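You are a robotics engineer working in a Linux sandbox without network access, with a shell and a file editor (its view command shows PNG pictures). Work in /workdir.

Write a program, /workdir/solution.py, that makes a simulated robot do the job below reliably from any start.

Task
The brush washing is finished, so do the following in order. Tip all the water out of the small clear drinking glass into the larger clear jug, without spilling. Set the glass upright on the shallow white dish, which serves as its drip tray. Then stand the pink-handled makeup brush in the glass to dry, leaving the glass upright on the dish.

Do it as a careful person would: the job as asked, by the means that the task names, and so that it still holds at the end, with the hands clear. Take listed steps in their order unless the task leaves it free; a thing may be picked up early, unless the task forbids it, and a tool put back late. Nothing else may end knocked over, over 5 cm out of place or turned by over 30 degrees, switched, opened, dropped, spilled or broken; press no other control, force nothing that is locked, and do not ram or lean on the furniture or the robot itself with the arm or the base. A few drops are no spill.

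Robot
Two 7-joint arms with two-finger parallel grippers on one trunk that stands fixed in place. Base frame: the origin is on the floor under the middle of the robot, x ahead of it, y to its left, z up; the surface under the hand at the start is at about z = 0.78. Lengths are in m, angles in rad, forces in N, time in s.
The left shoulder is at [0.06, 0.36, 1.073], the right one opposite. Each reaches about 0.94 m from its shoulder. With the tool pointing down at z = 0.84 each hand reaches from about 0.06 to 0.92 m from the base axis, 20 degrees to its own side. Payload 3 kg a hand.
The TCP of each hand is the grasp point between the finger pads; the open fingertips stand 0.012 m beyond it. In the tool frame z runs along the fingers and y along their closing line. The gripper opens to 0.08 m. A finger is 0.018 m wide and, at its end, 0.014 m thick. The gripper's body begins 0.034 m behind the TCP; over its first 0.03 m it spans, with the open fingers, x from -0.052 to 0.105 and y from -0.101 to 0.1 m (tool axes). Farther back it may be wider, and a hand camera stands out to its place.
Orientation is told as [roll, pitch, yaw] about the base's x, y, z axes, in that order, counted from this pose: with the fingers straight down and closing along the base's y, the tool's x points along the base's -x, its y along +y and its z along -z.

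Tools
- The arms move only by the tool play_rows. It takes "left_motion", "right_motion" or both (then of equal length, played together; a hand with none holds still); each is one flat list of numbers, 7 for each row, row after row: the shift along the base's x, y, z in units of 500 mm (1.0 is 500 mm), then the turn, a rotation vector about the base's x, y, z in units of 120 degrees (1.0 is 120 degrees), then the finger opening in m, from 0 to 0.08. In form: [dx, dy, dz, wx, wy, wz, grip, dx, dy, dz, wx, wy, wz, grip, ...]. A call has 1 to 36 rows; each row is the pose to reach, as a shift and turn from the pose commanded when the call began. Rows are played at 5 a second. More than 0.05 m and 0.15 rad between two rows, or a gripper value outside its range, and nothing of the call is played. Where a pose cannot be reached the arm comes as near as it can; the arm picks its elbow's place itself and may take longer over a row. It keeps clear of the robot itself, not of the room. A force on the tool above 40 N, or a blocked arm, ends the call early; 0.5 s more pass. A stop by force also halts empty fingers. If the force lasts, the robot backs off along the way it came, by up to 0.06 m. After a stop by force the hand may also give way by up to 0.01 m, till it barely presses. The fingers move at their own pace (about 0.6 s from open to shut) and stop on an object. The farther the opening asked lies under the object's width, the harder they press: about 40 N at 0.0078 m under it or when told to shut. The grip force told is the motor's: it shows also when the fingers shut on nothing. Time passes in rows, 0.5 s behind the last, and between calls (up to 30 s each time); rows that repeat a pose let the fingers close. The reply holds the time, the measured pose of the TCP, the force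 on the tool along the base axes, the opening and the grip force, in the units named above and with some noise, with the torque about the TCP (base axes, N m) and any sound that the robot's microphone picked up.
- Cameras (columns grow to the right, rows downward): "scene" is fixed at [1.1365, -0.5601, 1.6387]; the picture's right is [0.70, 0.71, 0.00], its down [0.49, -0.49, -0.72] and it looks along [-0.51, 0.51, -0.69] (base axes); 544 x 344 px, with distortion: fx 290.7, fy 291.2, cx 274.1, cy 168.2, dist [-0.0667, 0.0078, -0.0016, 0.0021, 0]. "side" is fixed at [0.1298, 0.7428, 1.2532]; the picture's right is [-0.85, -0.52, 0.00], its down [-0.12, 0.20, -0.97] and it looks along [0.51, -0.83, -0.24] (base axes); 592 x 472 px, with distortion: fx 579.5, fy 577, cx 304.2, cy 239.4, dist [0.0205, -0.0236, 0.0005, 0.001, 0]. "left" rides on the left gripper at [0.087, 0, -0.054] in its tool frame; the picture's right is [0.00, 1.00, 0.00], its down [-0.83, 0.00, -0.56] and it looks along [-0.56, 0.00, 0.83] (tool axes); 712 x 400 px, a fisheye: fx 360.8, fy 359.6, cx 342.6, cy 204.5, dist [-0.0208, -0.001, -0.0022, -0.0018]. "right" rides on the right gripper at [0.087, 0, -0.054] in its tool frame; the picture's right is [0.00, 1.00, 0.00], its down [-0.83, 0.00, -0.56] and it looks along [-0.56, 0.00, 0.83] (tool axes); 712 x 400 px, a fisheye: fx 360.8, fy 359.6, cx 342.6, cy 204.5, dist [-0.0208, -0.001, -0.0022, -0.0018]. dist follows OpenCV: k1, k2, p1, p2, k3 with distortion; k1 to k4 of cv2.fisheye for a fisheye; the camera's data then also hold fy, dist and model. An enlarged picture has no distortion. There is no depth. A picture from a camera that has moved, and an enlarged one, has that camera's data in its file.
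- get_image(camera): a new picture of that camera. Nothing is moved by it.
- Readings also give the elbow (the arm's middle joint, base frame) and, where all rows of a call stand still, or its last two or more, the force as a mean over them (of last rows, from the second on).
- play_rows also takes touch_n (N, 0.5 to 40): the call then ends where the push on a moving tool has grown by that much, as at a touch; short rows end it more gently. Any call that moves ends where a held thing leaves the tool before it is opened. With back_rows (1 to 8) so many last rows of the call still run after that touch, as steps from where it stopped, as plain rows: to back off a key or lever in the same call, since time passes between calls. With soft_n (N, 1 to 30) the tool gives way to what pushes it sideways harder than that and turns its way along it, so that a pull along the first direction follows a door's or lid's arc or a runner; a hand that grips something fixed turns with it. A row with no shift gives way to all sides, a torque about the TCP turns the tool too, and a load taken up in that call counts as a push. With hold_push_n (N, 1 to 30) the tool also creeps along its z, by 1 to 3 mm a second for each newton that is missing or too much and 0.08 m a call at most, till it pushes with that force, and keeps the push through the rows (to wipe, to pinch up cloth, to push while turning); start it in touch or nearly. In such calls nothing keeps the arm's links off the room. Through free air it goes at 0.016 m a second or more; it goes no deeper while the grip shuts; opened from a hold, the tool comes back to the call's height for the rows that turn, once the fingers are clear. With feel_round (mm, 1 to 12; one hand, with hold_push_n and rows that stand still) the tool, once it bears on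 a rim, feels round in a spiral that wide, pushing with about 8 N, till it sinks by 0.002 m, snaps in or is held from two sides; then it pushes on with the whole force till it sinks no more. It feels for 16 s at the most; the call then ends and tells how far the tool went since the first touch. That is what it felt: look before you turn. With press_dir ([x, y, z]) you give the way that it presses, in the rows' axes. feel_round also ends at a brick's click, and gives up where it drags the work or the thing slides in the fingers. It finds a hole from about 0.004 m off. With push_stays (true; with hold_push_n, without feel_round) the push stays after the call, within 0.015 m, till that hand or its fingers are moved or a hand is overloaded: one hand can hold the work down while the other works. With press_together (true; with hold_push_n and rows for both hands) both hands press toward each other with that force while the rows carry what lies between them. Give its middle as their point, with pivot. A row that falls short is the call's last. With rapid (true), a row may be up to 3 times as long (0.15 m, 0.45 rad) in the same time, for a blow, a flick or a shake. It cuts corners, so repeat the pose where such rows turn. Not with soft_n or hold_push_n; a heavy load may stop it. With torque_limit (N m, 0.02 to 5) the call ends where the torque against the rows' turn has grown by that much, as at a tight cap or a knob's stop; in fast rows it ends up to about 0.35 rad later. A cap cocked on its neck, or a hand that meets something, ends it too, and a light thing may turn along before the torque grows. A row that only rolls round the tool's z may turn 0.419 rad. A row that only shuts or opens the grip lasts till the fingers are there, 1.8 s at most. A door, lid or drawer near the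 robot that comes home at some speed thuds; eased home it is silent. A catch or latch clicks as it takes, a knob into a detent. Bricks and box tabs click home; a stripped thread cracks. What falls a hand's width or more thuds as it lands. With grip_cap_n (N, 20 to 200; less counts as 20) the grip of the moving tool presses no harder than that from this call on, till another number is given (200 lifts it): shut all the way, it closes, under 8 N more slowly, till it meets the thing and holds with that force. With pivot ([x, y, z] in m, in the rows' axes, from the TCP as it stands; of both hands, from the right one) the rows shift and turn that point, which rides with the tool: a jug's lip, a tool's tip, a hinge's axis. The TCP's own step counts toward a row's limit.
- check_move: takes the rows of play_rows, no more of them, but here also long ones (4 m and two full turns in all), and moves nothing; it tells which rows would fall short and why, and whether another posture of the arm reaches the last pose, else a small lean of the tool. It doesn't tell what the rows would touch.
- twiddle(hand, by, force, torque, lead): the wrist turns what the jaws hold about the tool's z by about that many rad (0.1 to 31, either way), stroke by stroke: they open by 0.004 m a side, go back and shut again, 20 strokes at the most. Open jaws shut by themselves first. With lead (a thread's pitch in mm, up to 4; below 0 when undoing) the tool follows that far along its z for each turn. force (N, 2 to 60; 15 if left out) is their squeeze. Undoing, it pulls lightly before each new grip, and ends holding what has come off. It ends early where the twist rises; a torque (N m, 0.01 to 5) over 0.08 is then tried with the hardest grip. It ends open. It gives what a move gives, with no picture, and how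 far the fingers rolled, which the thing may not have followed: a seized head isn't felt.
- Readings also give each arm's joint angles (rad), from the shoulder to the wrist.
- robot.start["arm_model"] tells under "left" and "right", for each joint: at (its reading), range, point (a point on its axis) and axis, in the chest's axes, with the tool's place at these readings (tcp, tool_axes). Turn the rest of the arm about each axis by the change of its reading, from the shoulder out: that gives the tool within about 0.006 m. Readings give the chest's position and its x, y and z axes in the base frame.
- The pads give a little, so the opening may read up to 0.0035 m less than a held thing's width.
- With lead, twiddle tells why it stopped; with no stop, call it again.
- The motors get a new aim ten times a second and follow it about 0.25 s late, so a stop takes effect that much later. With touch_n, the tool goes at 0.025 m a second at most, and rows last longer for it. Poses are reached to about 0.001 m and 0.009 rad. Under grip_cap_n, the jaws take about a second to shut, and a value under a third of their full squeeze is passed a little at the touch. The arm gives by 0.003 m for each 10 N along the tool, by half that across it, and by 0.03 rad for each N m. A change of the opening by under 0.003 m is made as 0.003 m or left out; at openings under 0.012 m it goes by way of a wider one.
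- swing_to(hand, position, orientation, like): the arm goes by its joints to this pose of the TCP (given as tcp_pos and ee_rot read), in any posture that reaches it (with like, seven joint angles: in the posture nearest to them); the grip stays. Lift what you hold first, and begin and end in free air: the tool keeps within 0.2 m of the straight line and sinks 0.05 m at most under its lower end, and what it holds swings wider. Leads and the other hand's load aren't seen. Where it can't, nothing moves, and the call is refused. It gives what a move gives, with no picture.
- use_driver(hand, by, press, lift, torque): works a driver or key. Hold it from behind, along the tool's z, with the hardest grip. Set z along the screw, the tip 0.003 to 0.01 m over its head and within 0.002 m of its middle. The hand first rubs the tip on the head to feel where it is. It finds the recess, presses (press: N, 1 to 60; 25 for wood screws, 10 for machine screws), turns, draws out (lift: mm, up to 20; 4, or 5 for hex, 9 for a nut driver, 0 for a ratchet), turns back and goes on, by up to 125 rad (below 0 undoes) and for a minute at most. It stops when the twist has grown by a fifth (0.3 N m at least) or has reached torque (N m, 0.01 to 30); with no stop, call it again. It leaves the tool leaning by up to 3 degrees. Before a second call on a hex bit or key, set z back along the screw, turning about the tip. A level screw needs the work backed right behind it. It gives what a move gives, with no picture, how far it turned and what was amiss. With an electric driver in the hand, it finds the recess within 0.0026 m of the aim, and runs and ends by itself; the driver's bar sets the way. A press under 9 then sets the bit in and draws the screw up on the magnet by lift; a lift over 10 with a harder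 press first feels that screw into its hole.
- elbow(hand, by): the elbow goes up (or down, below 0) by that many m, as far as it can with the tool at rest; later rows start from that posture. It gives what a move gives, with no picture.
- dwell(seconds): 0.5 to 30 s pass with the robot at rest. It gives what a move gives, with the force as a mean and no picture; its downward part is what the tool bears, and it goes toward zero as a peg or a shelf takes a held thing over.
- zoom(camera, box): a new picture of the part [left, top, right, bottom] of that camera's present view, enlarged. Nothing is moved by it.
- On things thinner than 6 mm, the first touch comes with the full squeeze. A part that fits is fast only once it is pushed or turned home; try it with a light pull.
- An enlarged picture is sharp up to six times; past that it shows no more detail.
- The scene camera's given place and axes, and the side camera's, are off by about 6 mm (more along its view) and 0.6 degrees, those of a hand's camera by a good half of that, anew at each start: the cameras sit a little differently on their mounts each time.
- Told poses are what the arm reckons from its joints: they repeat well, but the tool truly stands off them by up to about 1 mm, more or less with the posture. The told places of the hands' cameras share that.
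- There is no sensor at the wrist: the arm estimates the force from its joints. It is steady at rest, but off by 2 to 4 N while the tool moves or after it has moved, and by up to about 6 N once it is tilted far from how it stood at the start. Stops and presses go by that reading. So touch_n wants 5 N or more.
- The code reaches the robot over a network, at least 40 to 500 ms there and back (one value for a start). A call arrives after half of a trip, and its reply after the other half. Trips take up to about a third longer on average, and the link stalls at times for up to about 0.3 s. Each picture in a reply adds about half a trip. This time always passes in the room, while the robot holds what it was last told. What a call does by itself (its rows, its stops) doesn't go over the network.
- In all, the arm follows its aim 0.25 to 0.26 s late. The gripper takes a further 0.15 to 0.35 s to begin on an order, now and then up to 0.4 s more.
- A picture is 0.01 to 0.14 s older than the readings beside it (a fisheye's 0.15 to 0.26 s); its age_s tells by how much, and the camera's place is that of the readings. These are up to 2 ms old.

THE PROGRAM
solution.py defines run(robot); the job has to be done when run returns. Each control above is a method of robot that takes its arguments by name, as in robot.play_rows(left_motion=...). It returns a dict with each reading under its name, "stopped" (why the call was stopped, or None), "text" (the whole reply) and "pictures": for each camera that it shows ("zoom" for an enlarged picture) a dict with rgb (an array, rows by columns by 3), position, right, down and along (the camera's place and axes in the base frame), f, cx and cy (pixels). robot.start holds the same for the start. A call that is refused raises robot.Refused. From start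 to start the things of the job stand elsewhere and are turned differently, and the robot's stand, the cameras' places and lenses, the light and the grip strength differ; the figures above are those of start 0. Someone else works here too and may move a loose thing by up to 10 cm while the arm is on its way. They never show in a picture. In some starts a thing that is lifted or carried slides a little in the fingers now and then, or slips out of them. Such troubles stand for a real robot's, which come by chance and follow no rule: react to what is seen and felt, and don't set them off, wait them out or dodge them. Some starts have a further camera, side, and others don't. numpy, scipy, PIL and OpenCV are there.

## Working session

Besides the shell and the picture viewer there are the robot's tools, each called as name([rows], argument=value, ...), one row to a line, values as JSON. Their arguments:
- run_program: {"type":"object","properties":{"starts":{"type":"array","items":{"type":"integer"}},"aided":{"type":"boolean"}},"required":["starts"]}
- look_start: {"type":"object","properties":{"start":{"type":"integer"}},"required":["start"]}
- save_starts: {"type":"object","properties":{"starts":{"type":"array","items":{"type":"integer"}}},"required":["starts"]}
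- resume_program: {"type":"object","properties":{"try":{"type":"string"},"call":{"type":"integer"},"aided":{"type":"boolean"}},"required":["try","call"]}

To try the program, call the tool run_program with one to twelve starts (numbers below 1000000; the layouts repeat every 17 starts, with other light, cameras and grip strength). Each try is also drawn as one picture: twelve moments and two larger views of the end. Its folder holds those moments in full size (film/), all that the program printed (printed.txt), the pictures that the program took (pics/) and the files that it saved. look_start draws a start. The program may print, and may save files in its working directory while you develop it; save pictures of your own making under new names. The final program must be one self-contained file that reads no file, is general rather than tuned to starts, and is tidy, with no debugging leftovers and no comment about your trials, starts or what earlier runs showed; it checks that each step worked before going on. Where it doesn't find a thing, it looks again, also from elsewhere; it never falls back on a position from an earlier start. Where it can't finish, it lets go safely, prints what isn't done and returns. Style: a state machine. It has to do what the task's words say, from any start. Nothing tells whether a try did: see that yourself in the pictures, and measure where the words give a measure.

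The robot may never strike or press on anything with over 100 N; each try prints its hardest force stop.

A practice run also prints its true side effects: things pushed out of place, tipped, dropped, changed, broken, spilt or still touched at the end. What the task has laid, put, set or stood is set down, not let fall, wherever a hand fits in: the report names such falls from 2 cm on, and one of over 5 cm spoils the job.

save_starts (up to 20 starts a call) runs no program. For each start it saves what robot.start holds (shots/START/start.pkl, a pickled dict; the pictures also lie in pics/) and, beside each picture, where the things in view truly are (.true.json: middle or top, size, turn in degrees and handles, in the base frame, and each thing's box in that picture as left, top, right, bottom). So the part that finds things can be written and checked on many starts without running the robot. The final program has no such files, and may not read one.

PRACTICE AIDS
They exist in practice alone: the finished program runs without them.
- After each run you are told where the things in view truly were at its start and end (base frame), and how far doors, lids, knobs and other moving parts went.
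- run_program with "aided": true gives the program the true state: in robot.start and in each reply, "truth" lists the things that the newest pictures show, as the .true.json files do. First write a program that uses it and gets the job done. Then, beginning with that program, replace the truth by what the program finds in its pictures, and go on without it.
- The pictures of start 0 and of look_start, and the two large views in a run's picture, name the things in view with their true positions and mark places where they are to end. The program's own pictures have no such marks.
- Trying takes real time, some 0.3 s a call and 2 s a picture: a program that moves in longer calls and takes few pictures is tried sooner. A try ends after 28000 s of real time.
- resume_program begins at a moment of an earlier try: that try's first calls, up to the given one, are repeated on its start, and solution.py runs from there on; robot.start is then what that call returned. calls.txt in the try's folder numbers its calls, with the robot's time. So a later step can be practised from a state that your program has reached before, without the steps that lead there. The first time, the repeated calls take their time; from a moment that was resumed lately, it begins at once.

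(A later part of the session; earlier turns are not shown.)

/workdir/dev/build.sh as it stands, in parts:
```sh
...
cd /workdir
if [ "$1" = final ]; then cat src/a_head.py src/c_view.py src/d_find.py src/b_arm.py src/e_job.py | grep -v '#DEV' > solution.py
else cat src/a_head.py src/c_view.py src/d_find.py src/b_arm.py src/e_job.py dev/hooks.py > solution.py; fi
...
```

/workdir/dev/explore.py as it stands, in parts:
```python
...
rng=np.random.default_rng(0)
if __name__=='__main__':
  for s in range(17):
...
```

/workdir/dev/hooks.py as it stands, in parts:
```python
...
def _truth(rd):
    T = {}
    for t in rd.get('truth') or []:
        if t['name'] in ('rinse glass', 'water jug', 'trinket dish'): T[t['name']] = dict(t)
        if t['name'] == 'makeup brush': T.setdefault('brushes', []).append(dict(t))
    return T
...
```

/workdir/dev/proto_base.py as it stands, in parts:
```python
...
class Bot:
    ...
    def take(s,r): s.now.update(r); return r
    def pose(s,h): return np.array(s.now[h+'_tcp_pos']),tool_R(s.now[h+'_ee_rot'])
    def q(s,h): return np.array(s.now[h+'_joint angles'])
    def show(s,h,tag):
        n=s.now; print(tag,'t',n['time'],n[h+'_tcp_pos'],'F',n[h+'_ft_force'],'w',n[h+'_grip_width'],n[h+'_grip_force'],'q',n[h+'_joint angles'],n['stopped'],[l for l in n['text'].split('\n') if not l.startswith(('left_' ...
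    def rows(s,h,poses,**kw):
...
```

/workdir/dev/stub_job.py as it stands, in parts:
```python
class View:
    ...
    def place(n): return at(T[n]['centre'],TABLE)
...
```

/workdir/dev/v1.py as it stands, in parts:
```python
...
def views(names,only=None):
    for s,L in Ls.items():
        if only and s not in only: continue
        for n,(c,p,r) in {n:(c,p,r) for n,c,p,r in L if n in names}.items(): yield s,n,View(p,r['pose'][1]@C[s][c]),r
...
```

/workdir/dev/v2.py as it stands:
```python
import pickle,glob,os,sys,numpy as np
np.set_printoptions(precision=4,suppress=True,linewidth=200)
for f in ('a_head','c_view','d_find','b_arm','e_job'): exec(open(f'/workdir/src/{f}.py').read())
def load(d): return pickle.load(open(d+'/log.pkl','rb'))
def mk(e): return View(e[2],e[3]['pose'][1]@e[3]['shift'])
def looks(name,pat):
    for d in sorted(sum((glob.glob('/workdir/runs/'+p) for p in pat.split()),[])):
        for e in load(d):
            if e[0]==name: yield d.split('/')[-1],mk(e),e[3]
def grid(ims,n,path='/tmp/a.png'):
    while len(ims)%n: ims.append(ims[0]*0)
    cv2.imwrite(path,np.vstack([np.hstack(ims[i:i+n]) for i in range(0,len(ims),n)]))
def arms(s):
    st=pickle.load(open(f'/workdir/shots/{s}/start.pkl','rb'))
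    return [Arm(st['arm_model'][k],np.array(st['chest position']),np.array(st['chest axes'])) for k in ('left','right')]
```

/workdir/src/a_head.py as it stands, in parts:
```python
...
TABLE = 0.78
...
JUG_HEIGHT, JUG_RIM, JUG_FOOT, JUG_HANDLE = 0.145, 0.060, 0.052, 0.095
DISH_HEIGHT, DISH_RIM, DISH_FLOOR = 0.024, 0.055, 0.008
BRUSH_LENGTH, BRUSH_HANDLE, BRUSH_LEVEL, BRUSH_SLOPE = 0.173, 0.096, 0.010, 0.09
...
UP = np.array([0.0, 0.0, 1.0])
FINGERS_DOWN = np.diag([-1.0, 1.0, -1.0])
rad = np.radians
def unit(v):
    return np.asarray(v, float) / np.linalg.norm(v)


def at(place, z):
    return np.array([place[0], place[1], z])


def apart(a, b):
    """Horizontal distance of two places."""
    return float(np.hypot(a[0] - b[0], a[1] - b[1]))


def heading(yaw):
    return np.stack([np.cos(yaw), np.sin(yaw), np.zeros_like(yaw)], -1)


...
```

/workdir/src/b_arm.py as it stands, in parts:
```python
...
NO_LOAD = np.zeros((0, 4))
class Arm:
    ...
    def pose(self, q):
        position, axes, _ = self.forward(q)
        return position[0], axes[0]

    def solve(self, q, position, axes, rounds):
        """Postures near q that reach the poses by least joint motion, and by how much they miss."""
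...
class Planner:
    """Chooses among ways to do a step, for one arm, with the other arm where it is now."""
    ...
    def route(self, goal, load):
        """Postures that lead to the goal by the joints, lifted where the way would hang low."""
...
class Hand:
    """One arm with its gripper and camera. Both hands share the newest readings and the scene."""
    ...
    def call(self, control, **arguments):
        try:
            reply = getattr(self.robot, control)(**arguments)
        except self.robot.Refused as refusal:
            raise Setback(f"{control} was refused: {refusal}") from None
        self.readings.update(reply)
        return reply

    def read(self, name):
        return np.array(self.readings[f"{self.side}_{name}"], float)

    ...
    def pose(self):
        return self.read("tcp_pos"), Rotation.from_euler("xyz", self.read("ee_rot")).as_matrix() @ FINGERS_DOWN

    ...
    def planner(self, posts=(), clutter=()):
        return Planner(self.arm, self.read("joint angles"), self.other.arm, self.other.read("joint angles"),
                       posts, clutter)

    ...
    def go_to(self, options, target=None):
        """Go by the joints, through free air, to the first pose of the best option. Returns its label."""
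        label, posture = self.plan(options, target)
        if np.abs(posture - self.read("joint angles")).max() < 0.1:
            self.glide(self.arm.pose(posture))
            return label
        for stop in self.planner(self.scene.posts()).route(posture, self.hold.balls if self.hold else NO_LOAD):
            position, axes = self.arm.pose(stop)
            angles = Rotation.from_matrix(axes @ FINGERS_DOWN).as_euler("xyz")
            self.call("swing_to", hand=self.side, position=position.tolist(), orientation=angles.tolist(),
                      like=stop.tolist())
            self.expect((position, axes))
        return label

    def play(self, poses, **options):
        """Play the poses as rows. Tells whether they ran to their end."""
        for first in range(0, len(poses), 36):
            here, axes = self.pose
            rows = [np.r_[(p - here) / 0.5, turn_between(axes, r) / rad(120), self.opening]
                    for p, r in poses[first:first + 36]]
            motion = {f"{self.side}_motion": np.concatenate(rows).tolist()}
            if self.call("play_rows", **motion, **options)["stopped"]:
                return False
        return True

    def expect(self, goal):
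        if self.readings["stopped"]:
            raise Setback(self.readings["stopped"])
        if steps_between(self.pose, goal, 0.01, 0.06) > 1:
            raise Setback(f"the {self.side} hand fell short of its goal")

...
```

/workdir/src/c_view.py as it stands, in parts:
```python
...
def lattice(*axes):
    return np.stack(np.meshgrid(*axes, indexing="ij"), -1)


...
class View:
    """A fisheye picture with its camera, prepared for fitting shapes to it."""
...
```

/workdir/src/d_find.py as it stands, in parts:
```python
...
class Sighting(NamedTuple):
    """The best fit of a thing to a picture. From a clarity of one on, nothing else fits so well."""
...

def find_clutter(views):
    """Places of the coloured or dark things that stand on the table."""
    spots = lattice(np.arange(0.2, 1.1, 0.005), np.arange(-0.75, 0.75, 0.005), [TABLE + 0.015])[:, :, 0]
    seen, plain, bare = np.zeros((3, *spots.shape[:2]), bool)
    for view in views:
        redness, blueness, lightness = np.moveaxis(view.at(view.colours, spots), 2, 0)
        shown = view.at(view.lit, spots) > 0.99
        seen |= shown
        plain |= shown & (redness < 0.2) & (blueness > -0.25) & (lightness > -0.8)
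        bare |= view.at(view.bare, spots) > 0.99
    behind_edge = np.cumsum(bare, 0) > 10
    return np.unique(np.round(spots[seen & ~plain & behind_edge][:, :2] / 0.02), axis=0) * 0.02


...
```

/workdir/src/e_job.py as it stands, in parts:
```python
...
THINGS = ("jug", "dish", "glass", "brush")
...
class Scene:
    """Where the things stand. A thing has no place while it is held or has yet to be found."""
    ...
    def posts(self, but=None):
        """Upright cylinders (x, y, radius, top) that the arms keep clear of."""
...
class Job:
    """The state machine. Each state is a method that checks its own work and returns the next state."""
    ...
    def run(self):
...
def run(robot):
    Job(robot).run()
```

```bash
cd /workdir && python - <<'E'
p='src/b_arm.py'; s=open(p).read()
i=s.index("        for stop in self.planner(self.scene.posts()).route"); j=s.index("    def play(self")
s=s[:i]+'''        for stop in self.planner(self.scene.posts()).route(posture, self.hold.balls if self.hold else NO_LOAD):
            self.swing(stop)
        return label

    def swing(self, posture, halvings=3):
        """Swing to the posture, in shorter stages if the robot finds no way in one."""
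        position, axes = self.arm.pose(posture)
        angles = Rotation.from_matrix(axes @ FINGERS_DOWN).as_euler("xyz")
        try:
            self.call("swing_to", hand=self.side, position=position.tolist(), orientation=angles.tolist(),
                      like=posture.tolist())
        except Setback:
            if not halvings:
                raise
            self.swing((self.read("joint angles") + posture) / 2, halvings - 1)
            self.swing(posture, halvings - 1)
        self.expect((position, axes))

'''+s[j:]
open(p,'w').write(s)
p='src/d_find.py'; s=open(p).read()
s=s.replace('''def find_clutter(views):
    """Places of the coloured or dark things that stand on the table."""
    spots = lattice(np.arange(0.2, 1.1, 0.005),''','''def find_clutter(views, front):
    """Places of the coloured or dark things that stand on the table, from so far ahead on."""
    spots = lattice(np.arange(front, 1.1, 0.005),''')
s=s.replace("    seen, plain, bare = np.zeros((3, *spots.shape[:2]), bool)","    seen, plain = np.zeros((2, *spots.shape[:2]), bool)")
s=s.replace('''        bare |= view.at(view.bare, spots) > 0.99
    behind_edge = np.cumsum(bare, 0) > 10
    return np.unique(np.round(spots[seen & ~plain & behind_edge][:, :2] / 0.02), axis=0) * 0.02''','''    return np.unique(np.round(spots[seen & ~plain][:, :2] / 0.02), axis=0) * 0.02''')
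open(p,'w').write(s)
p='src/e_job.py'; s=open(p).read()
s=s.replace("find_clutter(views)","find_clutter(views[:2], min(place[0] for place in self.places.values()))")
open(p,'w').write(s)
E
cat > dev/mc.py <<'E'
"""Kinematics-only stand-in: exercises the planning of the job on jittered layouts."""
exec(open('/workdir/dev/v2.py').read().replace("exec(open(f'/workdir/src/{f}.py').read())","exec(''.join(l for l in open(f'/workdir/src/{f}.py') if '#DEV' not in l or 'report' in l))"))
import json,time
def layout(s):
    T={}; clutter=[]
    for f in glob.glob(f'/workdir/shots/{s}/pics/*.true.json'):
        t=json.load(open(f)); t=t if isinstance(t,list) else t['things']
        for x in t:
            n=x['name']; c=np.array(x.get('centre',[0,0,0]))
            if n=='rinse glass': T['glass']=at(c,TABLE)
            elif n=='water jug': T['jyaw']=rad(x['yaw']); T['jug']=at(c,TABLE)-.0135*heading(T['jyaw'])
            elif n=='trinket dish': T['dish']=at(c,TABLE)
            elif n=='makeup brush' and not (abs(x['yaw']-176)<1 and c[1]>-.15): T['byaw']=rad(x['yaw']); T['brush']=at(c,TABLE+BRUSH_LEVEL)-.0385*heading(T['byaw'])
            elif n in('lipstick','nail polish','makeup brush'): clutter.append(c[:2])
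    T['clutter']=np.unique(np.array(clutter),axis=0); return T
class Fake:
    class Refused(Exception): pass
    def __init__(s,n,T):
        s.start=pickle.load(open(f'/workdir/shots/{n}/start.pkl','rb')); s.T=T; s.A=dict(zip(('left','right'),arms(n)))
        s.q={k:np.array(s.start[k+'_joint angles']) for k in s.A}; s.g={k:.08 for k in s.A}; s.t=0; s.start.update(s.reply()); s.min=(1,'')
    def reply(s):
        r={'stopped':None,'time':s.t}
        for k,a in s.A.items():
            p,A=a.pose(s.q[k]); w=s.g[k] or (.072 if k==s.gh else .019)
            r.update({k+'_tcp_pos':p,k+'_ee_rot':Rotation.from_matrix(A@FINGERS_DOWN).as_euler('xyz'),k+'_joint angles':s.q[k],k+'_grip_width':w,k+'_grip_force':0 if s.g[k] else 30})
        return r
    gh='left'
    def play_rows(s,left_motion=None,right_motion=None,touch_n=None,**k):
        k='left' if left_motion else 'right'; rows=np.reshape(left_motion or right_motion,(-1,7)); a=s.A[k]; p,A=a.pose(s.q[k]); last=np.zeros(7)
        for r in rows:
            d=r-last; last=r
            if np.linalg.norm(d[:3])*.5>.05 or np.linalg.norm(d[3:6])*rad(120)>.16: raise s.Refused('long row')
            s.q[k]=a.solve(s.q[k],(p+.5*r[:3])[None],(Rotation.from_rotvec(r[3:6]*rad(120)).as_matrix()@A)[None],3)[0][0]; s.g[k]=r[6]; s.t+=.2
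        s.t+=.5; return s.reply()
    def swing_to(s,hand,like,**k): s.q[hand]=np.array(like); s.t+=2; return s.reply()
    def dwell(s,seconds): s.t+=seconds; return s.reply()
W={}
Hand.look=lambda h:None
Scene.strike=lambda *a:None
def _find(sc,v,name,around,reach):
    T=W['T']
    if name=='brush': return Sighting(2,T['brush'],unit(heading(T['byaw'])+BRUSH_SLOPE*UP))
    return Sighting(2,T['dish']+DISH_FLOOR*UP if name=='glass' and sc.glass_set else T[name])
Scene.find=_find
find_handle=lambda v,j:j+JUG_HANDLE*heading(W['T']['jyaw']) if W['T'].get('handle',1) else None
find_clutter=lambda *a:W['T']['clutter']
find_held_glass=find_held_brush=lambda v,t,h:h
water_tint=lambda *a:0
brush_stands=lambda *a:True
_choose=Planner.choose
def choose(s,options,from_here):
    t=time.time(); r=_choose(s,options,from_here); f=sys._getframe(1)
    while f.f_code.co_name in('plan','go_to'): f=f.f_back
    if f.f_code.co_name not in('survey','watch'):
        rep=getattr(s,'report',[9,9,9,9]); W['out'].append(f"{f.f_code.co_name[:7]}:{r and r[0] is not None and np.degrees(r[0]).round().astype(int)} c{rep[0]:.1f} r{rep[1]*1e3:.0f} s{rep[2]:.2f} {time.time()-t:.1f}s"); W['room']=min(W['room'],rep[1] if r else 1)
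    return r
Planner.choose=choose
_print=print
def print(*a): W['out'].append('!'+' '.join(map(str,a))[:46])
def trial(n,T):
    W.update(T=T,out=[],room=1); r=Fake(n,T); Job(r).run(); return W['out'][-1].startswith('!Done'),W['out'][:-1],r.t
def jitter(T,rng,amount):
    while True:
        U=dict(T,jyaw=rng.uniform(-np.pi,np.pi),byaw=rng.uniform(-np.pi,np.pi),handle=rng.random()<.8)
        for k in THINGS: U[k]=T[k]+np.r_[rng.uniform(-amount,amount,2),0]
        h=U['jug']+JUG_HANDLE*heading(U['jyaw']); bp=[U['brush']+s*heading(U['byaw']) for s in(-.048,0,.06,.125)]
        edge=T['clutter'][:,0].min()
        if min(apart(U['glass'],U['jug']),apart(U['dish'],U['jug']))<.175 or min(apart(h,U['glass']),apart(h,U['dish']))<.1: continue
        if min(apart(p,U['dish']) for p in bp)<.085 or max(p[0] for p in bp)>edge+.01 or min(p[0] for p in bp)<edge-.31: continue
        if min(apart(U[k],c) for c in T['clutter'] for k in('glass','jug','dish'))<.08 or min(U[k][0] for k in THINGS)<edge-.28: continue
        return U
if __name__=='__main__':
    seed=int(sys.argv[1]); amount=float(sys.argv[2]); N=eval(sys.argv[3]); rng=np.random.default_rng(seed); bad=0
    for n in N:
        T=layout(n%17); T=jitter(T,rng,amount) if amount else T
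        ok,out,t=trial(n%17,T); bad+=not ok
        if not amount or not ok or any(o[0]=='!' for o in out) or W['room']<.004:
            _print(n,ok,f't{t:.0f}',' | '.join(dict.fromkeys(o.rsplit(' ',1)[0] if amount else o for o in out)),flush=True)
            if amount: _print('     ',{k:np.round(T[k][:2],3).tolist() for k in THINGS},np.degrees([T['jyaw'],T['byaw']]).round(),T['handle'])
    _print('bad',bad,'of',len(N))
E
export OMP_NUM_THREADS=1 OPENBLAS_NUM_THREADS=1; timeout 500 python dev/mc.py 0 0 "range(17)"
```

```text
Traceback (most recent call last):
  File "/workdir/dev/mc.py", line 76, in <module>
    ok,out,t=trial(n%17,T); bad+=not ok
             ~~~~~^^^^^^^^
  File "/workdir/dev/mc.py", line 61, in trial
    W.update(T=T,out=[],room=1); r=Fake(n,T); Job(r).run(); return W['out'][-1].startswith('!Done'),W['out'][:-1],r.t
                                              ~~~~~~~~~~^^
  File "<string>", line 136, in run
  File "<string>", line 213, in take_glass
  File "<string>", line 169, in watch_dish
  File "<string>", line 166, in watch
  File "<string>", line 247, in go_to
  File "<string>", line 239, in plan
  File "<string>", line 76, in clutter_near
ValueError: operands could not be broadcast together with shapes (0,) (2,) 
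```

```bash
cd /workdir && ls shots/0 shots/0/pics; python -c "
import json
t=json.load(open('/workdir/shots/0/pics/000_scene.true.json')); print(type(t),[(x['name'],x.get('centre')) for x in t])"; python - <<'E'
import sys; sys.path.insert(0,'/workdir/dev')
import pickle,numpy as np
L=pickle.load(open('/workdir/runs/012_start14/log.pkl','rb'))
print(L[0][3]['T'].keys())
E
```

```text
shots/0:
pics
start.pkl

shots/0/pics:
000_left.json
000_left.png
000_left.true.json
000_right.json
000_right.png
000_right.true.json
000_scene.json
000_scene.png
000_scene.true.json
000_side.json
000_side.png
000_side.true.json
dict_keys(['rinse glass', 'water jug', 'trinket dish', 'makeup brush'])Traceback (most recent call last):
  File "<string>", line 3, in <module>
    t=json.load(open('/workdir/shots/0/pics/000_scene.true.json')); print(type(t),[(x['name'],x.get('centre')) for x in t])
                                                                                    ~^^^^^^^^
TypeError: string indices must be integers, not 'str'
```

```bash
cd /workdir && python - <<'E'
import json,glob
for s in (0,9,14):
  for f in glob.glob(f'/workdir/shots/{s}/pics/*.true.json'):
    t=json.load(open(f)); print(s,f[-18:],list(t),[(x['name'],x.get('centre')) for x in t['things']][:9])
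E
```

```text
0 000_side.true.json ['time_s', 'things'] [('rinse glass', [0.704, 0.265, 0.828]), ('water jug', [0.696, 0.081, 0.852]), ('trinket dish', [0.578, -0.171, 0.792]), ('makeup brush', [0.692, -0.426, 0.796])]
0 00_scene.true.json ['time_s', 'things'] [('rinse glass', [0.704, 0.265, 0.828]), ('water jug', [0.696, 0.081, 0.852]), ('trinket dish', [0.578, -0.171, 0.792]), ('makeup brush', [0.692, -0.426, 0.796])]
0 00_right.true.json ['time_s', 'things'] [('rinse glass', [0.704, 0.265, 0.828]), ('water jug', [0.696, 0.081, 0.852]), ('trinket dish', [0.578, -0.171, 0.792]), ('makeup brush', [0.692, -0.426, 0.796])]
0 000_left.true.json ['time_s', 'things'] [('rinse glass', [0.704, 0.265, 0.828]), ('water jug', [0.696, 0.081, 0.852]), ('trinket dish', [0.578, -0.171, 0.792]), ('makeup brush', [0.692, -0.426, 0.796])]
9 000_side.true.json ['time_s', 'things'] [('rinse glass', [0.518, 0.459, 0.828]), ('water jug', [0.359, 0.127, 0.852]), ('trinket dish', [0.353, -0.261, 0.792]), ('makeup brush', [0.313, -0.427, 0.796]), ('polish cap', [0.58, 0.12, 0.821]), ('makeup brush', [0.64, -0.03, 0.796]), ('polish cap', [0.67, 0.1, 0.821])]
9 00_scene.true.json ['time_s', 'things'] [('rinse glass', [0.518, 0.459, 0.828]), ('water jug', [0.359, 0.127, 0.852]), ('trinket dish', [0.353, -0.261, 0.792]), ('makeup brush', [0.313, -0.427, 0.796]), ('polish cap', [0.58, 0.12, 0.821]), ('makeup brush', [0.64, -0.03, 0.796]), ('polish cap', [0.67, 0.1, 0.821])]
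9 00_right.true.json ['time_s', 'things'] [('rinse glass', [0.518, 0.459, 0.828]), ('water jug', [0.359, 0.127, 0.852]), ('trinket dish', [0.353, -0.261, 0.792]), ('makeup brush', [0.313, -0.427, 0.796]), ('polish cap', [0.58, 0.12, 0.821]), ('makeup brush', [0.64, -0.03, 0.796]), ('polish cap', [0.67, 0.1, 0.821])]
9 000_left.true.json ['time_s', 'things'] [('rinse glass', [0.518, 0.459, 0.828]), ('water jug', [0.359, 0.127, 0.852]), ('trinket dish', [0.353, -0.261, 0.792]), ('makeup brush', [0.313, -0.427, 0.796]), ('polish cap', [0.58, 0.12, 0.821]), ('makeup brush', [0.64, -0.03, 0.796]), ('polish cap', [0.67, 0.1, 0.821])]
14 000_side.true.json ['time_s', 'things'] [('rinse glass', [0.743, 0.315, 0.828]), ('water jug', [0.74, 0.027, 0.852]), ('trinket dish', [0.628, -0.139, 0.792]), ('makeup brush', [0.807, -0.284, 0.796])]
14 00_scene.true.json ['time_s', 'things'] [('rinse glass', [0.743, 0.315, 0.828]), ('water jug', [0.74, 0.027, 0.852]), ('trinket dish', [0.628, -0.139, 0.792]), ('makeup brush', [0.807, -0.284, 0.796])]
14 00_right.true.json ['time_s', 'things'] [('rinse glass', [0.743, 0.315, 0.828]), ('water jug', [0.74, 0.027, 0.852]), ('trinket dish', [0.628, -0.139, 0.792]), ('makeup brush', [0.807, -0.284, 0.796])]
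14 000_left.true.json ['time_s', 'things'] [('rinse glass', [0.743, 0.315, 0.828]), ('water jug', [0.74, 0.027, 0.852]), ('trinket dish', [0.628, -0.139, 0.792]), ('makeup brush', [0.807, -0.284, 0.796])]
```

```bash
cd /workdir && python - <<'E'
s=open('dev/mc.py').read()
s=s.replace("""    T['clutter']=np.unique(np.array(clutter),axis=0); return T""","""    f=f'/tmp/clut{s}.npy'
    if not os.path.exists(f):
        d=(glob.glob(f'/workdir/runs/007_start{s}')+glob.glob(f'/workdir/runs/012_start{s}')+glob.glob(f'/workdir/runs/013_start{s}'))[0]
        c=_clutter([View(e[2],0) for e in load(d)[:2]],min(T[k][0] for k in THINGS))
        np.save(f,c[np.linalg.norm(c-(T['brush']+.04*heading(T['byaw']))[:2],axis=1)>.11])
    T['clutter']=np.load(f); return T
_clutter=find_clutter""")
s=s.replace("        edge=T['clutter'][:,0].min()","        edge=np.sort(T['clutter'][:,0])[2]")
open('dev/mc.py','w').write(s)
E
export OMP_NUM_THREADS=1 OPENBLAS_NUM_THREADS=1; timeout 500 python dev/mc.py 0 0 "range(17)"
```

```text
0 True t94 take_gl:-40 c0.2 r73 s0.50 0.5s | pour:-110 c0.2 r163 s0.30 0.2s | set_gla:-20 c0.4 r74 s0.38 0.5s | take_br:100 c0.1 r124 s0.89 0.5s | stand_b:0 c0.3 r67 s0.35 0.7s
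1 True t92 take_gl:-40 c0.2 r68 s0.87 0.3s | pour:-110 c0.3 r159 s0.29 0.1s | set_gla:-10 c0.5 r49 s0.59 0.4s | take_br:70 c3.0 r5 s0.21 0.4s | stand_b:49 c0.4 r106 s0.48 0.4s
2 True t96 take_gl:-50 c0.3 r46 s0.40 0.4s | pour:-120 c0.3 r73 s0.32 0.1s | set_gla:-20 c0.5 r74 s0.36 0.4s | take_br:80 c2.0 r6 s0.52 0.4s | stand_b:59 c0.4 r151 s0.53 0.5s
3 True t95 take_gl:-40 c0.2 r69 s0.51 0.5s | pour:-120 c0.2 r122 s0.31 0.1s | set_gla:-10 c0.4 r44 s0.56 0.6s | take_br:100 c0.4 r96 s0.35 0.5s | stand_b:5 c0.5 r54 s0.37 0.7s
4 True t93 take_gl:-40 c0.2 r67 s0.87 0.5s | pour:-130 c0.2 r190 s0.32 0.2s | set_gla:-20 c0.5 r74 s0.42 0.5s | take_br:100 c0.1 r162 s0.80 0.5s | stand_b:-3 c0.3 r60 s0.35 0.7s
5 True t95 take_gl:-40 c0.3 r71 s0.78 0.5s | pour:-120 c0.3 r159 s0.29 0.2s | set_gla:-10 c1.0 r26 s0.55 0.6s | take_br:70 c1.6 r15 s1.01 0.5s | stand_b:52 c0.3 r75 s0.49 0.6s
6 True t92 take_gl:-40 c0.2 r87 s0.47 0.5s | pour:-110 c0.2 r140 s0.35 0.2s | set_gla:-10 c0.6 r49 s0.60 0.6s | take_br:100 c0.1 r113 s0.91 0.5s | stand_b:-2 c0.3 r58 s0.38 0.8s
7 True t93 take_gl:-60 c0.4 r72 s0.48 0.4s | pour:-120 c0.4 r86 s0.28 0.1s | set_gla:-20 c0.8 r50 s0.39 0.4s | take_br:100 c0.5 r153 s0.62 0.4s | stand_b:-9 c0.4 r48 s0.39 0.7s
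8 True t93 take_gl:-40 c0.2 r68 s0.50 0.5s | pour:-130 c0.3 r119 s0.32 0.1s | set_gla:-10 c1.3 r32 s0.41 0.5s | take_br:100 c0.1 r49 s0.94 0.5s | stand_b:-10 c0.3 r47 s0.45 1.0s
9 True t96 take_gl:-80 c0.5 r65 s0.95 0.4s | pour:-120 c0.1 r85 s0.37 0.1s | set_gla:-30 c2.4 r-1 s0.60 0.4s | take_br:100 c4.8 r-8 s0.03 0.3s | stand_b:99 c0.9 r60 s0.24 0.3s
10 True t97 take_gl:-40 c0.2 r56 s0.60 0.4s | pour:-120 c0.2 r143 s0.31 0.1s | set_gla:-10 c0.8 r31 s0.38 0.5s | take_br:100 c0.1 r50 s0.71 0.5s | stand_b:47 c0.4 r63 s0.39 0.7s
11 True t97 take_gl:-40 c0.2 r42 s0.49 0.5s | pour:-120 c0.2 r163 s0.37 0.1s | set_gla:-10 c0.5 r49 s0.63 0.5s | take_br:100 c0.3 r52 s0.36 0.4s | stand_b:38 c0.4 r127 s0.37 0.7s
12 True t98 take_gl:-40 c0.2 r81 s0.54 0.4s | pour:-110 c0.3 r119 s0.32 0.1s | set_gla:-10 c1.4 r23 s0.42 0.5s | take_br:90 c0.5 r37 s0.34 0.4s | stand_b:39 c0.3 r79 s0.42 0.7s
13 True t97 take_gl:-40 c0.2 r59 s0.51 0.3s | pour:-130 c0.3 r117 s0.40 0.1s | set_gla:0 c1.3 r21 s0.75 0.4s | take_br:70 c1.9 r9 s0.55 0.4s | stand_b:53 c0.5 r68 s0.50 0.4s
14 True t100 take_gl:-40 c0.2 r80 s0.67 0.3s | pour:-100 c0.6 r162 s0.22 0.1s | set_gla:-10 c0.5 r49 s0.55 0.4s | take_br:70 c2.4 r12 s0.35 0.3s | stand_b:51 c0.6 r86 s0.50 0.4s
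15 True t99 take_gl:-40 c0.2 r53 s0.44 0.3s | pour:-130 c0.2 r99 s0.34 0.1s | set_gla:0 c1.3 r16 s0.71 0.4s | take_br:100 c0.2 r116 s0.33 0.3s | stand_b:62 c0.5 r77 s0.63 0.6s
16 True t94 take_gl:-40 c0.3 r67 s0.88 0.3s | pour:-110 c0.4 r156 s0.31 0.1s | set_gla:-10 c0.6 r49 s0.61 0.5s | take_br:100 c0.3 r56 s0.34 0.3s | stand_b:37 c0.3 r115 s0.39 0.6s
bad 0 of 17
```

```bash
cd /workdir && export OMP_NUM_THREADS=1 OPENBLAS_NUM_THREADS=1; (timeout 500 python dev/mc.py 1 0.08 "range(68)" > /tmp/m1.txt 2>&1 &) ; timeout 500 python dev/mc.py 2 0.08 "range(68)" > /tmp/m2.txt 2>&1; sleep 15; cat /tmp/m1.txt /tmp/m2.txt | grep -v "^      " | cut -c1-260
```

```text
3 True t92 take_gl:-60 c0.4 r55 s0.93 | pour:-130 c0.3 r200 s0.42 | set_gla:-10 c0.5 r49 s0.63 | take_br:100 c1.7 r4 s0.56 | stand_b:0 c0.4 r66 s0.36
8 True t102 take_gl:-40 c0.2 r88 s0.57 | pour:-140 c0.4 r86 s0.37 | set_gla:10 c3.0 r-3 s0.57 | take_br:100 c0.7 r37 s0.36 | stand_b:45 c0.7 r40 s0.67
9 False t68 take_gl:-80 c0.5 r41 s0.84 | pour:-150 c0.1 r148 s0.39 | set_gla:-50 c4.1 r-15 s0.23 | take_br:None c9.0 r9000 s9.00 | !TAKE_BRUSH: the right arm has no free
12 True t95 take_gl:-40 c0.2 r67 s0.49 | pour:-120 c0.2 r91 s0.35 | set_gla:0 c2.5 r0 s0.69 | take_br:100 c0.1 r130 s0.80 | stand_b:51 c0.3 r62 s0.82
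16 False t35 take_gl:-40 c0.4 r58 s0.82 | pour:None c9.0 r9000 s9.00 | !POUR: the left arm has no free
21 True t93 take_gl:-40 c0.4 r50 s0.79 | pour:-130 c0.3 r128 s0.35 | set_gla:0 c2.3 r1 s0.82 | take_br:100 c0.1 r113 s0.98 | stand_b:42 c0.5 r52 s0.37
22 True t93 take_gl:-40 c0.2 r72 s0.81 | pour:-120 c0.2 r180 s0.35 | set_gla:-70 c0.5 r58 s0.38 | take_br:100 c1.8 r3 s0.58 | stand_b:-5 c0.3 r66 s0.34
23 False t37 take_gl:-40 c0.2 r89 s0.34 | pour:None c9.0 r9000 s9.00 | !POUR: the left arm has no free
26 False t61 take_gl:-40 c0.3 r53 s0.43 | pour:-140 c0.2 r87 s0.36 | set_gla:-90 c3.8 r-15 s0.41 | take_br:None c9.0 r9000 s9.00 | !TAKE_BRUSH: the right arm has no free
31 False t37 take_gl:-40 c0.3 r70 s0.74 | pour:None c9.0 r9000 s9.00 | !POUR: the left arm has no free
43 False t60 take_gl:-70 c0.5 r57 s0.91 | pour:-110 c0.1 r61 s0.38 | set_gla:-100 c3.1 r-7 s0.83 | take_br:None c9.0 r9000 s9.00 | !TAKE_BRUSH: the right arm has no free
47 True t95 take_gl:-40 c0.2 r51 s0.55 | pour:-120 c0.2 r110 s0.34 | set_gla:10 c2.9 r-3 s0.67 | take_br:100 c0.0 r104 s1.01 | stand_b:51 c0.4 r56 s0.79
52 False t35 take_gl:-40 c0.2 r75 s0.76 | pour:None c9.0 r9000 s9.00 | !POUR: the left arm has no free
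60 False t62 take_gl:-40 c0.3 r75 s0.50 | pour:-120 c0.6 r43 s0.13 | set_gla:-90 c3.8 r-15 s0.43 | take_br:None c9.0 r9000 s9.00 | !TAKE_BRUSH: the right arm has no free
61 True t95 take_gl:-40 c0.2 r54 s0.48 | pour:-130 c0.2 r133 s0.35 | set_gla:-10 c0.9 r26 s0.54 | take_br:70 c4.4 r-18 s0.42 | stand_b:54 c0.4 r80 s0.50
65 True t95 take_gl:-40 c0.3 r66 s0.82 | pour:-100 c0.4 r154 s0.22 | set_gla:-10 c0.4 r49 s0.40 | take_br:90 c2.6 r4 s0.34 | stand_b:58 c0.4 r111 s0.59
bad 8 of 68
5 True t84 take_gl:-40 c0.5 r51 s0.74 | pour:-110 c0.4 r214 s0.22 | set_gla:-80 c0.4 r46 s0.59 | take_br:70 c3.2 r-6 s0.91 | stand_b:56 c0.3 r140 s0.39
6 False t66 take_gl:-40 c0.2 r74 s0.51 | pour:-110 c0.3 r123 s0.25 | set_gla:-20 c0.6 r102 s0.50 | take_br:None cinf r-27 s0.74 | !TAKE_BRUSH: the right arm has no free
9 False t63 take_gl:-80 c0.6 r41 s0.82 | pour:-140 c0.1 r124 s0.35 | set_gla:-20 c3.7 r-15 s0.69 | take_br:None c9.0 r9000 s9.00 | !TAKE_BRUSH: the right arm has no free
10 True t94 take_gl:-40 c0.2 r60 s0.47 | pour:-110 c0.3 r111 s0.25 | set_gla:0 c1.2 r23 s0.71 | take_br:100 c2.4 r-4 s0.87 | stand_b:44 c0.4 r69 s0.43
15 True t93 take_gl:-50 c0.3 r45 s0.41 | pour:-140 c0.2 r69 s0.40 | set_gla:-100 c3.7 r-15 s0.82 | take_br:100 c0.7 r142 s0.42 | stand_b:104 c0.8 r44 s0.93
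25 True t91 take_gl:-50 c0.3 r64 s0.47 | pour:-140 c0.2 r95 s0.32 | set_gla:10 c3.2 r-3 s0.39 | take_br:100 c0.1 r121 s0.70 | stand_b:34 c0.3 r66 s0.45
26 False t66 take_gl:-40 c0.2 r64 s0.46 | pour:-150 c0.2 r94 s0.39 | set_gla:-10 c3.7 r-15 s0.80 | take_br:None c9.0 r9000 s9.00 | !TAKE_BRUSH: the right arm has no free
27 True t97 take_gl:-40 c0.2 r67 s0.49 | pour:-130 c0.2 r117 s0.34 | set_gla:0 c2.6 r-1 s0.73 | take_br:70 c1.7 r19 s0.29 | stand_b:49 c0.3 r48 s0.51
29 False t37 take_gl:-40 c0.2 r65 s0.44 | pour:None c9.0 r9000 s9.00 | !POUR: the left arm has no free
30 False t69 take_gl:-40 c0.3 r74 s0.72 | pour:-130 c0.4 r93 s0.24 | set_gla:0 c3.0 r-4 s0.68 | take_br:None cinf r-39 s0.03 | !TAKE_BRUSH: the right arm has no free
32 True t90 take_gl:-60 c0.4 r42 s0.80 | pour:-130 c0.1 r122 s0.40 | set_gla:10 c2.6 r-3 s0.69 | take_br:100 c0.1 r132 s0.54 | stand_b:55 c0.4 r61 s0.44
33 False t35 take_gl:-40 c0.2 r71 s0.80 | pour:None c9.0 r9000 s9.00 | !POUR: the left arm has no free
36 True t94 take_gl:-40 c0.2 r58 s0.45 | pour:-110 c0.2 r94 s0.34 | set_gla:-10 c0.5 r49 s0.64 | take_br:70 c2.6 r3 s0.41 | stand_b:59 c0.4 r153 s0.55
39 True t96 take_gl:-40 c0.3 r64 s0.86 | pour:-110 c0.3 r201 s0.28 | set_gla:-10 c0.5 r49 s0.56 | take_br:70 c4.8 r-19 s0.34 | stand_b:51 c0.4 r148 s0.49
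42 False t68 take_gl:-50 c0.4 r39 s0.39 | pour:-140 c0.3 r85 s0.30 | set_gla:None cinf r-45 s0.21 | !SET_GLASS: the left arm has no free | put_bac:False c0.2 r85 s0.49
43 False t68 take_gl:-80 c0.5 r41 s0.84 | pour:-130 c0.1 r143 s0.37 | set_gla:-60 c2.9 r2 s0.03 | take_br:None c9.0 r9000 s9.00 | !TAKE_BRUSH: the right arm has no free
49 True t94 take_gl:-60 c0.4 r73 s0.49 | pour:-140 c0.2 r91 s0.34 | set_gla:10 c2.8 r-5 s0.90 | take_br:100 c0.1 r141 s0.67 | stand_b:77 c0.5 r55 s0.57
50 False t35 take_gl:-40 c0.2 r70 s0.79 | pour:None c9.0 r9000 s9.00 | !POUR: the left arm has no free
52 False t37 take_gl:-40 c0.2 r76 s0.76 | pour:None c9.0 r9000 s9.00 | !POUR: the left arm has no free
57 False t68 take_gl:-40 c0.2 r64 s0.46 | pour:-120 c0.2 r123 s0.33 | set_gla:-10 c1.1 r25 s0.54 | take_br:None cinf r-47 s0.03 | !TAKE_BRUSH: the right arm has no free
59 False t69 take_gl:-40 c0.2 r85 s0.62 | pour:-140 c0.3 r154 s0.31 | set_gla:None cinf r-118 s0.03 | !SET_GLASS: the left arm has no free | put_bac:False c0.2 r82 s0.58
60 False t62 take_gl:-70 c0.5 r50 s0.86 | pour:-110 c0.1 r73 s0.44 | set_gla:-30 c3.9 r-15 s0.53 | take_br:None c9.0 r9000 s9.00 | !TAKE_BRUSH: the right arm has no free
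62 True t98 take_gl:-40 c0.2 r59 s0.53 | pour:-110 c0.2 r156 s0.31 | set_gla:-10 c0.6 r49 s0.63 | take_br:70 c3.6 r-5 s0.35 | stand_b:-15 c0.5 r46 s0.45
64 True t95 take_gl:-60 c0.4 r51 s0.84 | pour:-140 c0.2 r121 s0.42 | set_gla:0 c2.7 r-1 s0.69 | take_br:100 c0.4 r32 s0.95 | stand_b:40 c0.5 r63 s0.48
66 True t99 take_gl:-40 c0.2 r56 s0.45 | pour:-140 c0.2 r102 s0.39 | set_gla:10 c2.6 r-3 s0.90 | take_br:100 c0.4 r54 s0.36 | stand_b:60 c0.4 r60 s0.55
bad 13 of 68
```

```bash
cd /workdir && cat /tmp/m1.txt /tmp/m2.txt | grep -A1 False | grep -v "^--" | sed -E 's/^([0-9]+) False.*!([A-Z_]+).*/\1 \2/' | paste - - | tr -s ' \t' | cut -c1-200; python -c "
import numpy as np
c=np.load('/tmp/clut9.npy'); print(c[c[:,0]<.56].round(2).tolist())"; python - <<'E'
__name__='x'
exec(open('/workdir/dev/mc.py').read())
for n in range(17):
    T=layout(n); _print(n,'edge %.2f'%np.sort(T['clutter'][:,0])[2],*[f"{k} {T[k][0]:.2f},{T[k][1]:.2f}" for k in THINGS],np.degrees([T['jyaw'],T['byaw']]).round())
E
```

```text
9 TAKE_BRUSH	 {'jug': [0.45, 0.048], 'dish': [0.332, -0.332], 'glass': [0.54, 0.386], 'brush': [0.237, -0.456]} [-161. -104.] True
16 POUR	 {'jug': [0.784, -0.031], 'dish': [0.626, -0.188], 'glass': [0.798, 0.434], 'brush': [0.628, -0.562]} [109. 140.] False
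21 True t93 take_gl:-40 c0.4 r50 s0.79 | pour:-130 c0.3 r128 s0.35 | set_gla:0 c2.3 r1 s0.82 | take_br:100 c0.1 r113 s0.98 | stand_b:42 c0.5 r52 s0.37	23 POUR
 {'jug': [0.79, 0.011], 'dish': [0.6, -0.162], 'glass': [0.66, 0.19], 'brush': [0.631, -0.264]} [-145. 5.] True	26 TAKE_BRUSH
 {'jug': [0.413, 0.105], 'dish': [0.394, -0.334], 'glass': [0.59, 0.412], 'brush': [0.303, -0.322]} [ 23. -103.] True	31 POUR
 {'jug': [0.77, -0.033], 'dish': [0.574, -0.108], 'glass': [0.795, 0.337], 'brush': [0.786, -0.257]} [ 76. 180.] True	43 TAKE_BRUSH
 {'jug': [0.382, 0.145], 'dish': [0.414, -0.258], 'glass': [0.536, 0.493], 'brush': [0.24, -0.46]} [149. 98.] True	 {'jug': [0.638, 0.091], 'dish': [0.706, -0.11], 'glass': [0.724, 0.291], 'brush': [0
52 POUR	 {'jug': [0.761, -0.026], 'dish': [0.637, -0.236], 'glass': [0.728, 0.375], 'brush': [0.801, -0.337]} [ 103. -165.] False
60 TAKE_BRUSH	 {'jug': [0.325, 0.204], 'dish': [0.402, -0.289], 'glass': [0.589, 0.455], 'brush': [0.267, -0.414]} [ 8. 92.] True
6 TAKE_BRUSH	 {'jug': [0.688, 0.039], 'dish': [0.588, -0.252], 'glass': [0.653, 0.296], 'brush': [0.681, -0.336]} [ -72. -160.] True
9 TAKE_BRUSH	 {'jug': [0.375, 0.108], 'dish': [0.431, -0.223], 'glass': [0.539, 0.381], 'brush': [0.258, -0.467]} [110. 168.] False
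10 True t94 take_gl:-40 c0.2 r60 s0.47 | pour:-110 c0.3 r111 s0.25 | set_gla:0 c1.2 r23 s0.71 | take_br:100 c2.4 r-4 s0.87 | stand_b:44 c0.4 r69 s0.43	 {'jug': [0.534, 0.008], 'dish': [0.719, -0.196],
26 TAKE_BRUSH	 {'jug': [0.374, 0.051], 'dish': [0.423, -0.183], 'glass': [0.597, 0.423], 'brush': [0.306, -0.355]} [-39. -88.] False
27 True t97 take_gl:-40 c0.2 r67 s0.49 | pour:-130 c0.2 r117 s0.34 | set_gla:0 c2.6 r-1 s0.73 | take_br:70 c1.7 r19 s0.29 | stand_b:49 c0.3 r48 s0.51	29 POUR
 {'jug': [0.789, 0.032], 'dish': [0.7, -0.172], 'glass': [0.644, 0.243], 'brush': [0.756, -0.383]} [ 16. -87.] True	30 TAKE_BRUSH
 {'jug': [0.568, 0.014], 'dish': [0.691, -0.162], 'glass': [0.775, 0.332], 'brush': [0.751, -0.262]} [45. 63.] True	33 POUR
 {'jug': [0.797, 0.086], 'dish': [0.624, -0.256], 'glass': [0.698, 0.455], 'brush': [0.741, -0.561]} [ 5. -140.] True	42 SET_GLASS
 {'jug': [0.534, -0.069], 'dish': [0.753, -0.208], 'glass': [0.591, 0.254], 'brush': [0.563, -0.319]} [120. 52.] True	43 TAKE_BRUSH
 {'jug': [0.446, 0.151], 'dish': [0.282, -0.276], 'glass': [0.519, 0.417], 'brush': [0.232, -0.351]} [ 1. 156.] False	49 True t94 take_gl:-60 c0.4 r73 s0.49 | pour:-140 c0.2 r91 s0.34 | set_gla:10 c2.
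 {'jug': [0.52, 0.068], 'dish': [0.55, -0.114], 'glass': [0.578, 0.294], 'brush': [0.532, -0.434]} [ 63. -37.] False	50 POUR
 {'jug': [0.788, 0.051], 'dish': [0.698, -0.135], 'glass': [0.661, 0.507], 'brush': [0.693, -0.487]} [ 50. -95.] True	52 POUR
 {'jug': [0.772, -0.018], 'dish': [0.571, -0.083], 'glass': [0.726, 0.374], 'brush': [0.724, -0.298]} [-2. 9.] True	57 TAKE_BRUSH
 {'jug': [0.637, 0.067], 'dish': [0.63, -0.134], 'glass': [0.686, 0.246], 'brush': [0.694, -0.241]} [-56. 74.] True	59 SET_GLASS
 {'jug': [0.537, -0.026], 'dish': [0.752, -0.244], 'glass': [0.705, 0.3], 'brush': [0.698, -0.351]} [138. 148.] True	60 TAKE_BRUSH
 {'jug': [0.394, 0.113], 'dish': [0.425, -0.277], 'glass': [0.511, 0.497], 'brush': [0.268, -0.332]} [ 71. 167.] True	
[[0.3, 0.54], [0.3, 0.56], [0.32, 0.54], [0.34, -0.22]]
0 edge 0.78 jug 0.68,0.08 dish 0.58,-0.17 glass 0.70,0.27 brush 0.73,-0.41 [  10. -162.]
1 edge 0.84 jug 0.71,0.05 dish 0.63,-0.16 glass 0.73,0.44 brush 0.79,-0.27 [18. 63.]
2 edge 0.80 jug 0.66,0.09 dish 0.59,-0.18 glass 0.56,0.36 brush 0.75,-0.35 [-46.  89.]
3 edge 0.80 jug 0.64,0.09 dish 0.59,-0.11 glass 0.65,0.28 brush 0.58,-0.37 [137.  16.]
4 edge 0.78 jug 0.58,0.09 dish 0.60,-0.20 glass 0.72,0.46 brush 0.59,-0.40 [-25. -91.]
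5 edge 0.78 jug 0.64,0.09 dish 0.60,-0.14 glass 0.76,0.38 brush 0.69,-0.28 [-128.  179.]
6 edge 0.84 jug 0.71,0.01 dish 0.63,-0.17 glass 0.68,0.25 brush 0.63,-0.31 [146. -83.]
7 edge 0.80 jug 0.66,-0.00 dish 0.67,-0.25 glass 0.56,0.32 brush 0.67,-0.54 [-27. -25.]
8 edge 0.78 jug 0.60,0.00 dish 0.72,-0.24 glass 0.65,0.29 brush 0.62,-0.37 [ 91. -59.]
9 edge 0.32 jug 0.37,0.13 dish 0.35,-0.26 glass 0.52,0.46 brush 0.31,-0.39 [-177.  -80.]
10 edge 0.74 jug 0.64,0.12 dish 0.61,-0.07 glass 0.69,0.30 brush 0.55,-0.24 [-89. -69.]
11 edge 0.78 jug 0.66,0.06 dish 0.61,-0.18 glass 0.76,0.24 brush 0.68,-0.40 [176.  80.]
12 edge 0.88 jug 0.71,0.09 dish 0.74,-0.12 glass 0.66,0.29 brush 0.74,-0.36 [-179.   82.]
13 edge 0.80 jug 0.61,0.08 dish 0.65,-0.11 glass 0.74,0.26 brush 0.70,-0.28 [-154.    5.]
14 edge 0.84 jug 0.75,0.03 dish 0.63,-0.14 glass 0.74,0.32 brush 0.77,-0.30 [-166.   30.]
15 edge 0.74 jug 0.56,0.14 dish 0.57,-0.04 glass 0.62,0.34 brush 0.57,-0.39 [41.  6.]
16 edge 0.84 jug 0.72,0.03 dish 0.65,-0.18 glass 0.73,0.45 brush 0.67,-0.49 [66. 75.]
```

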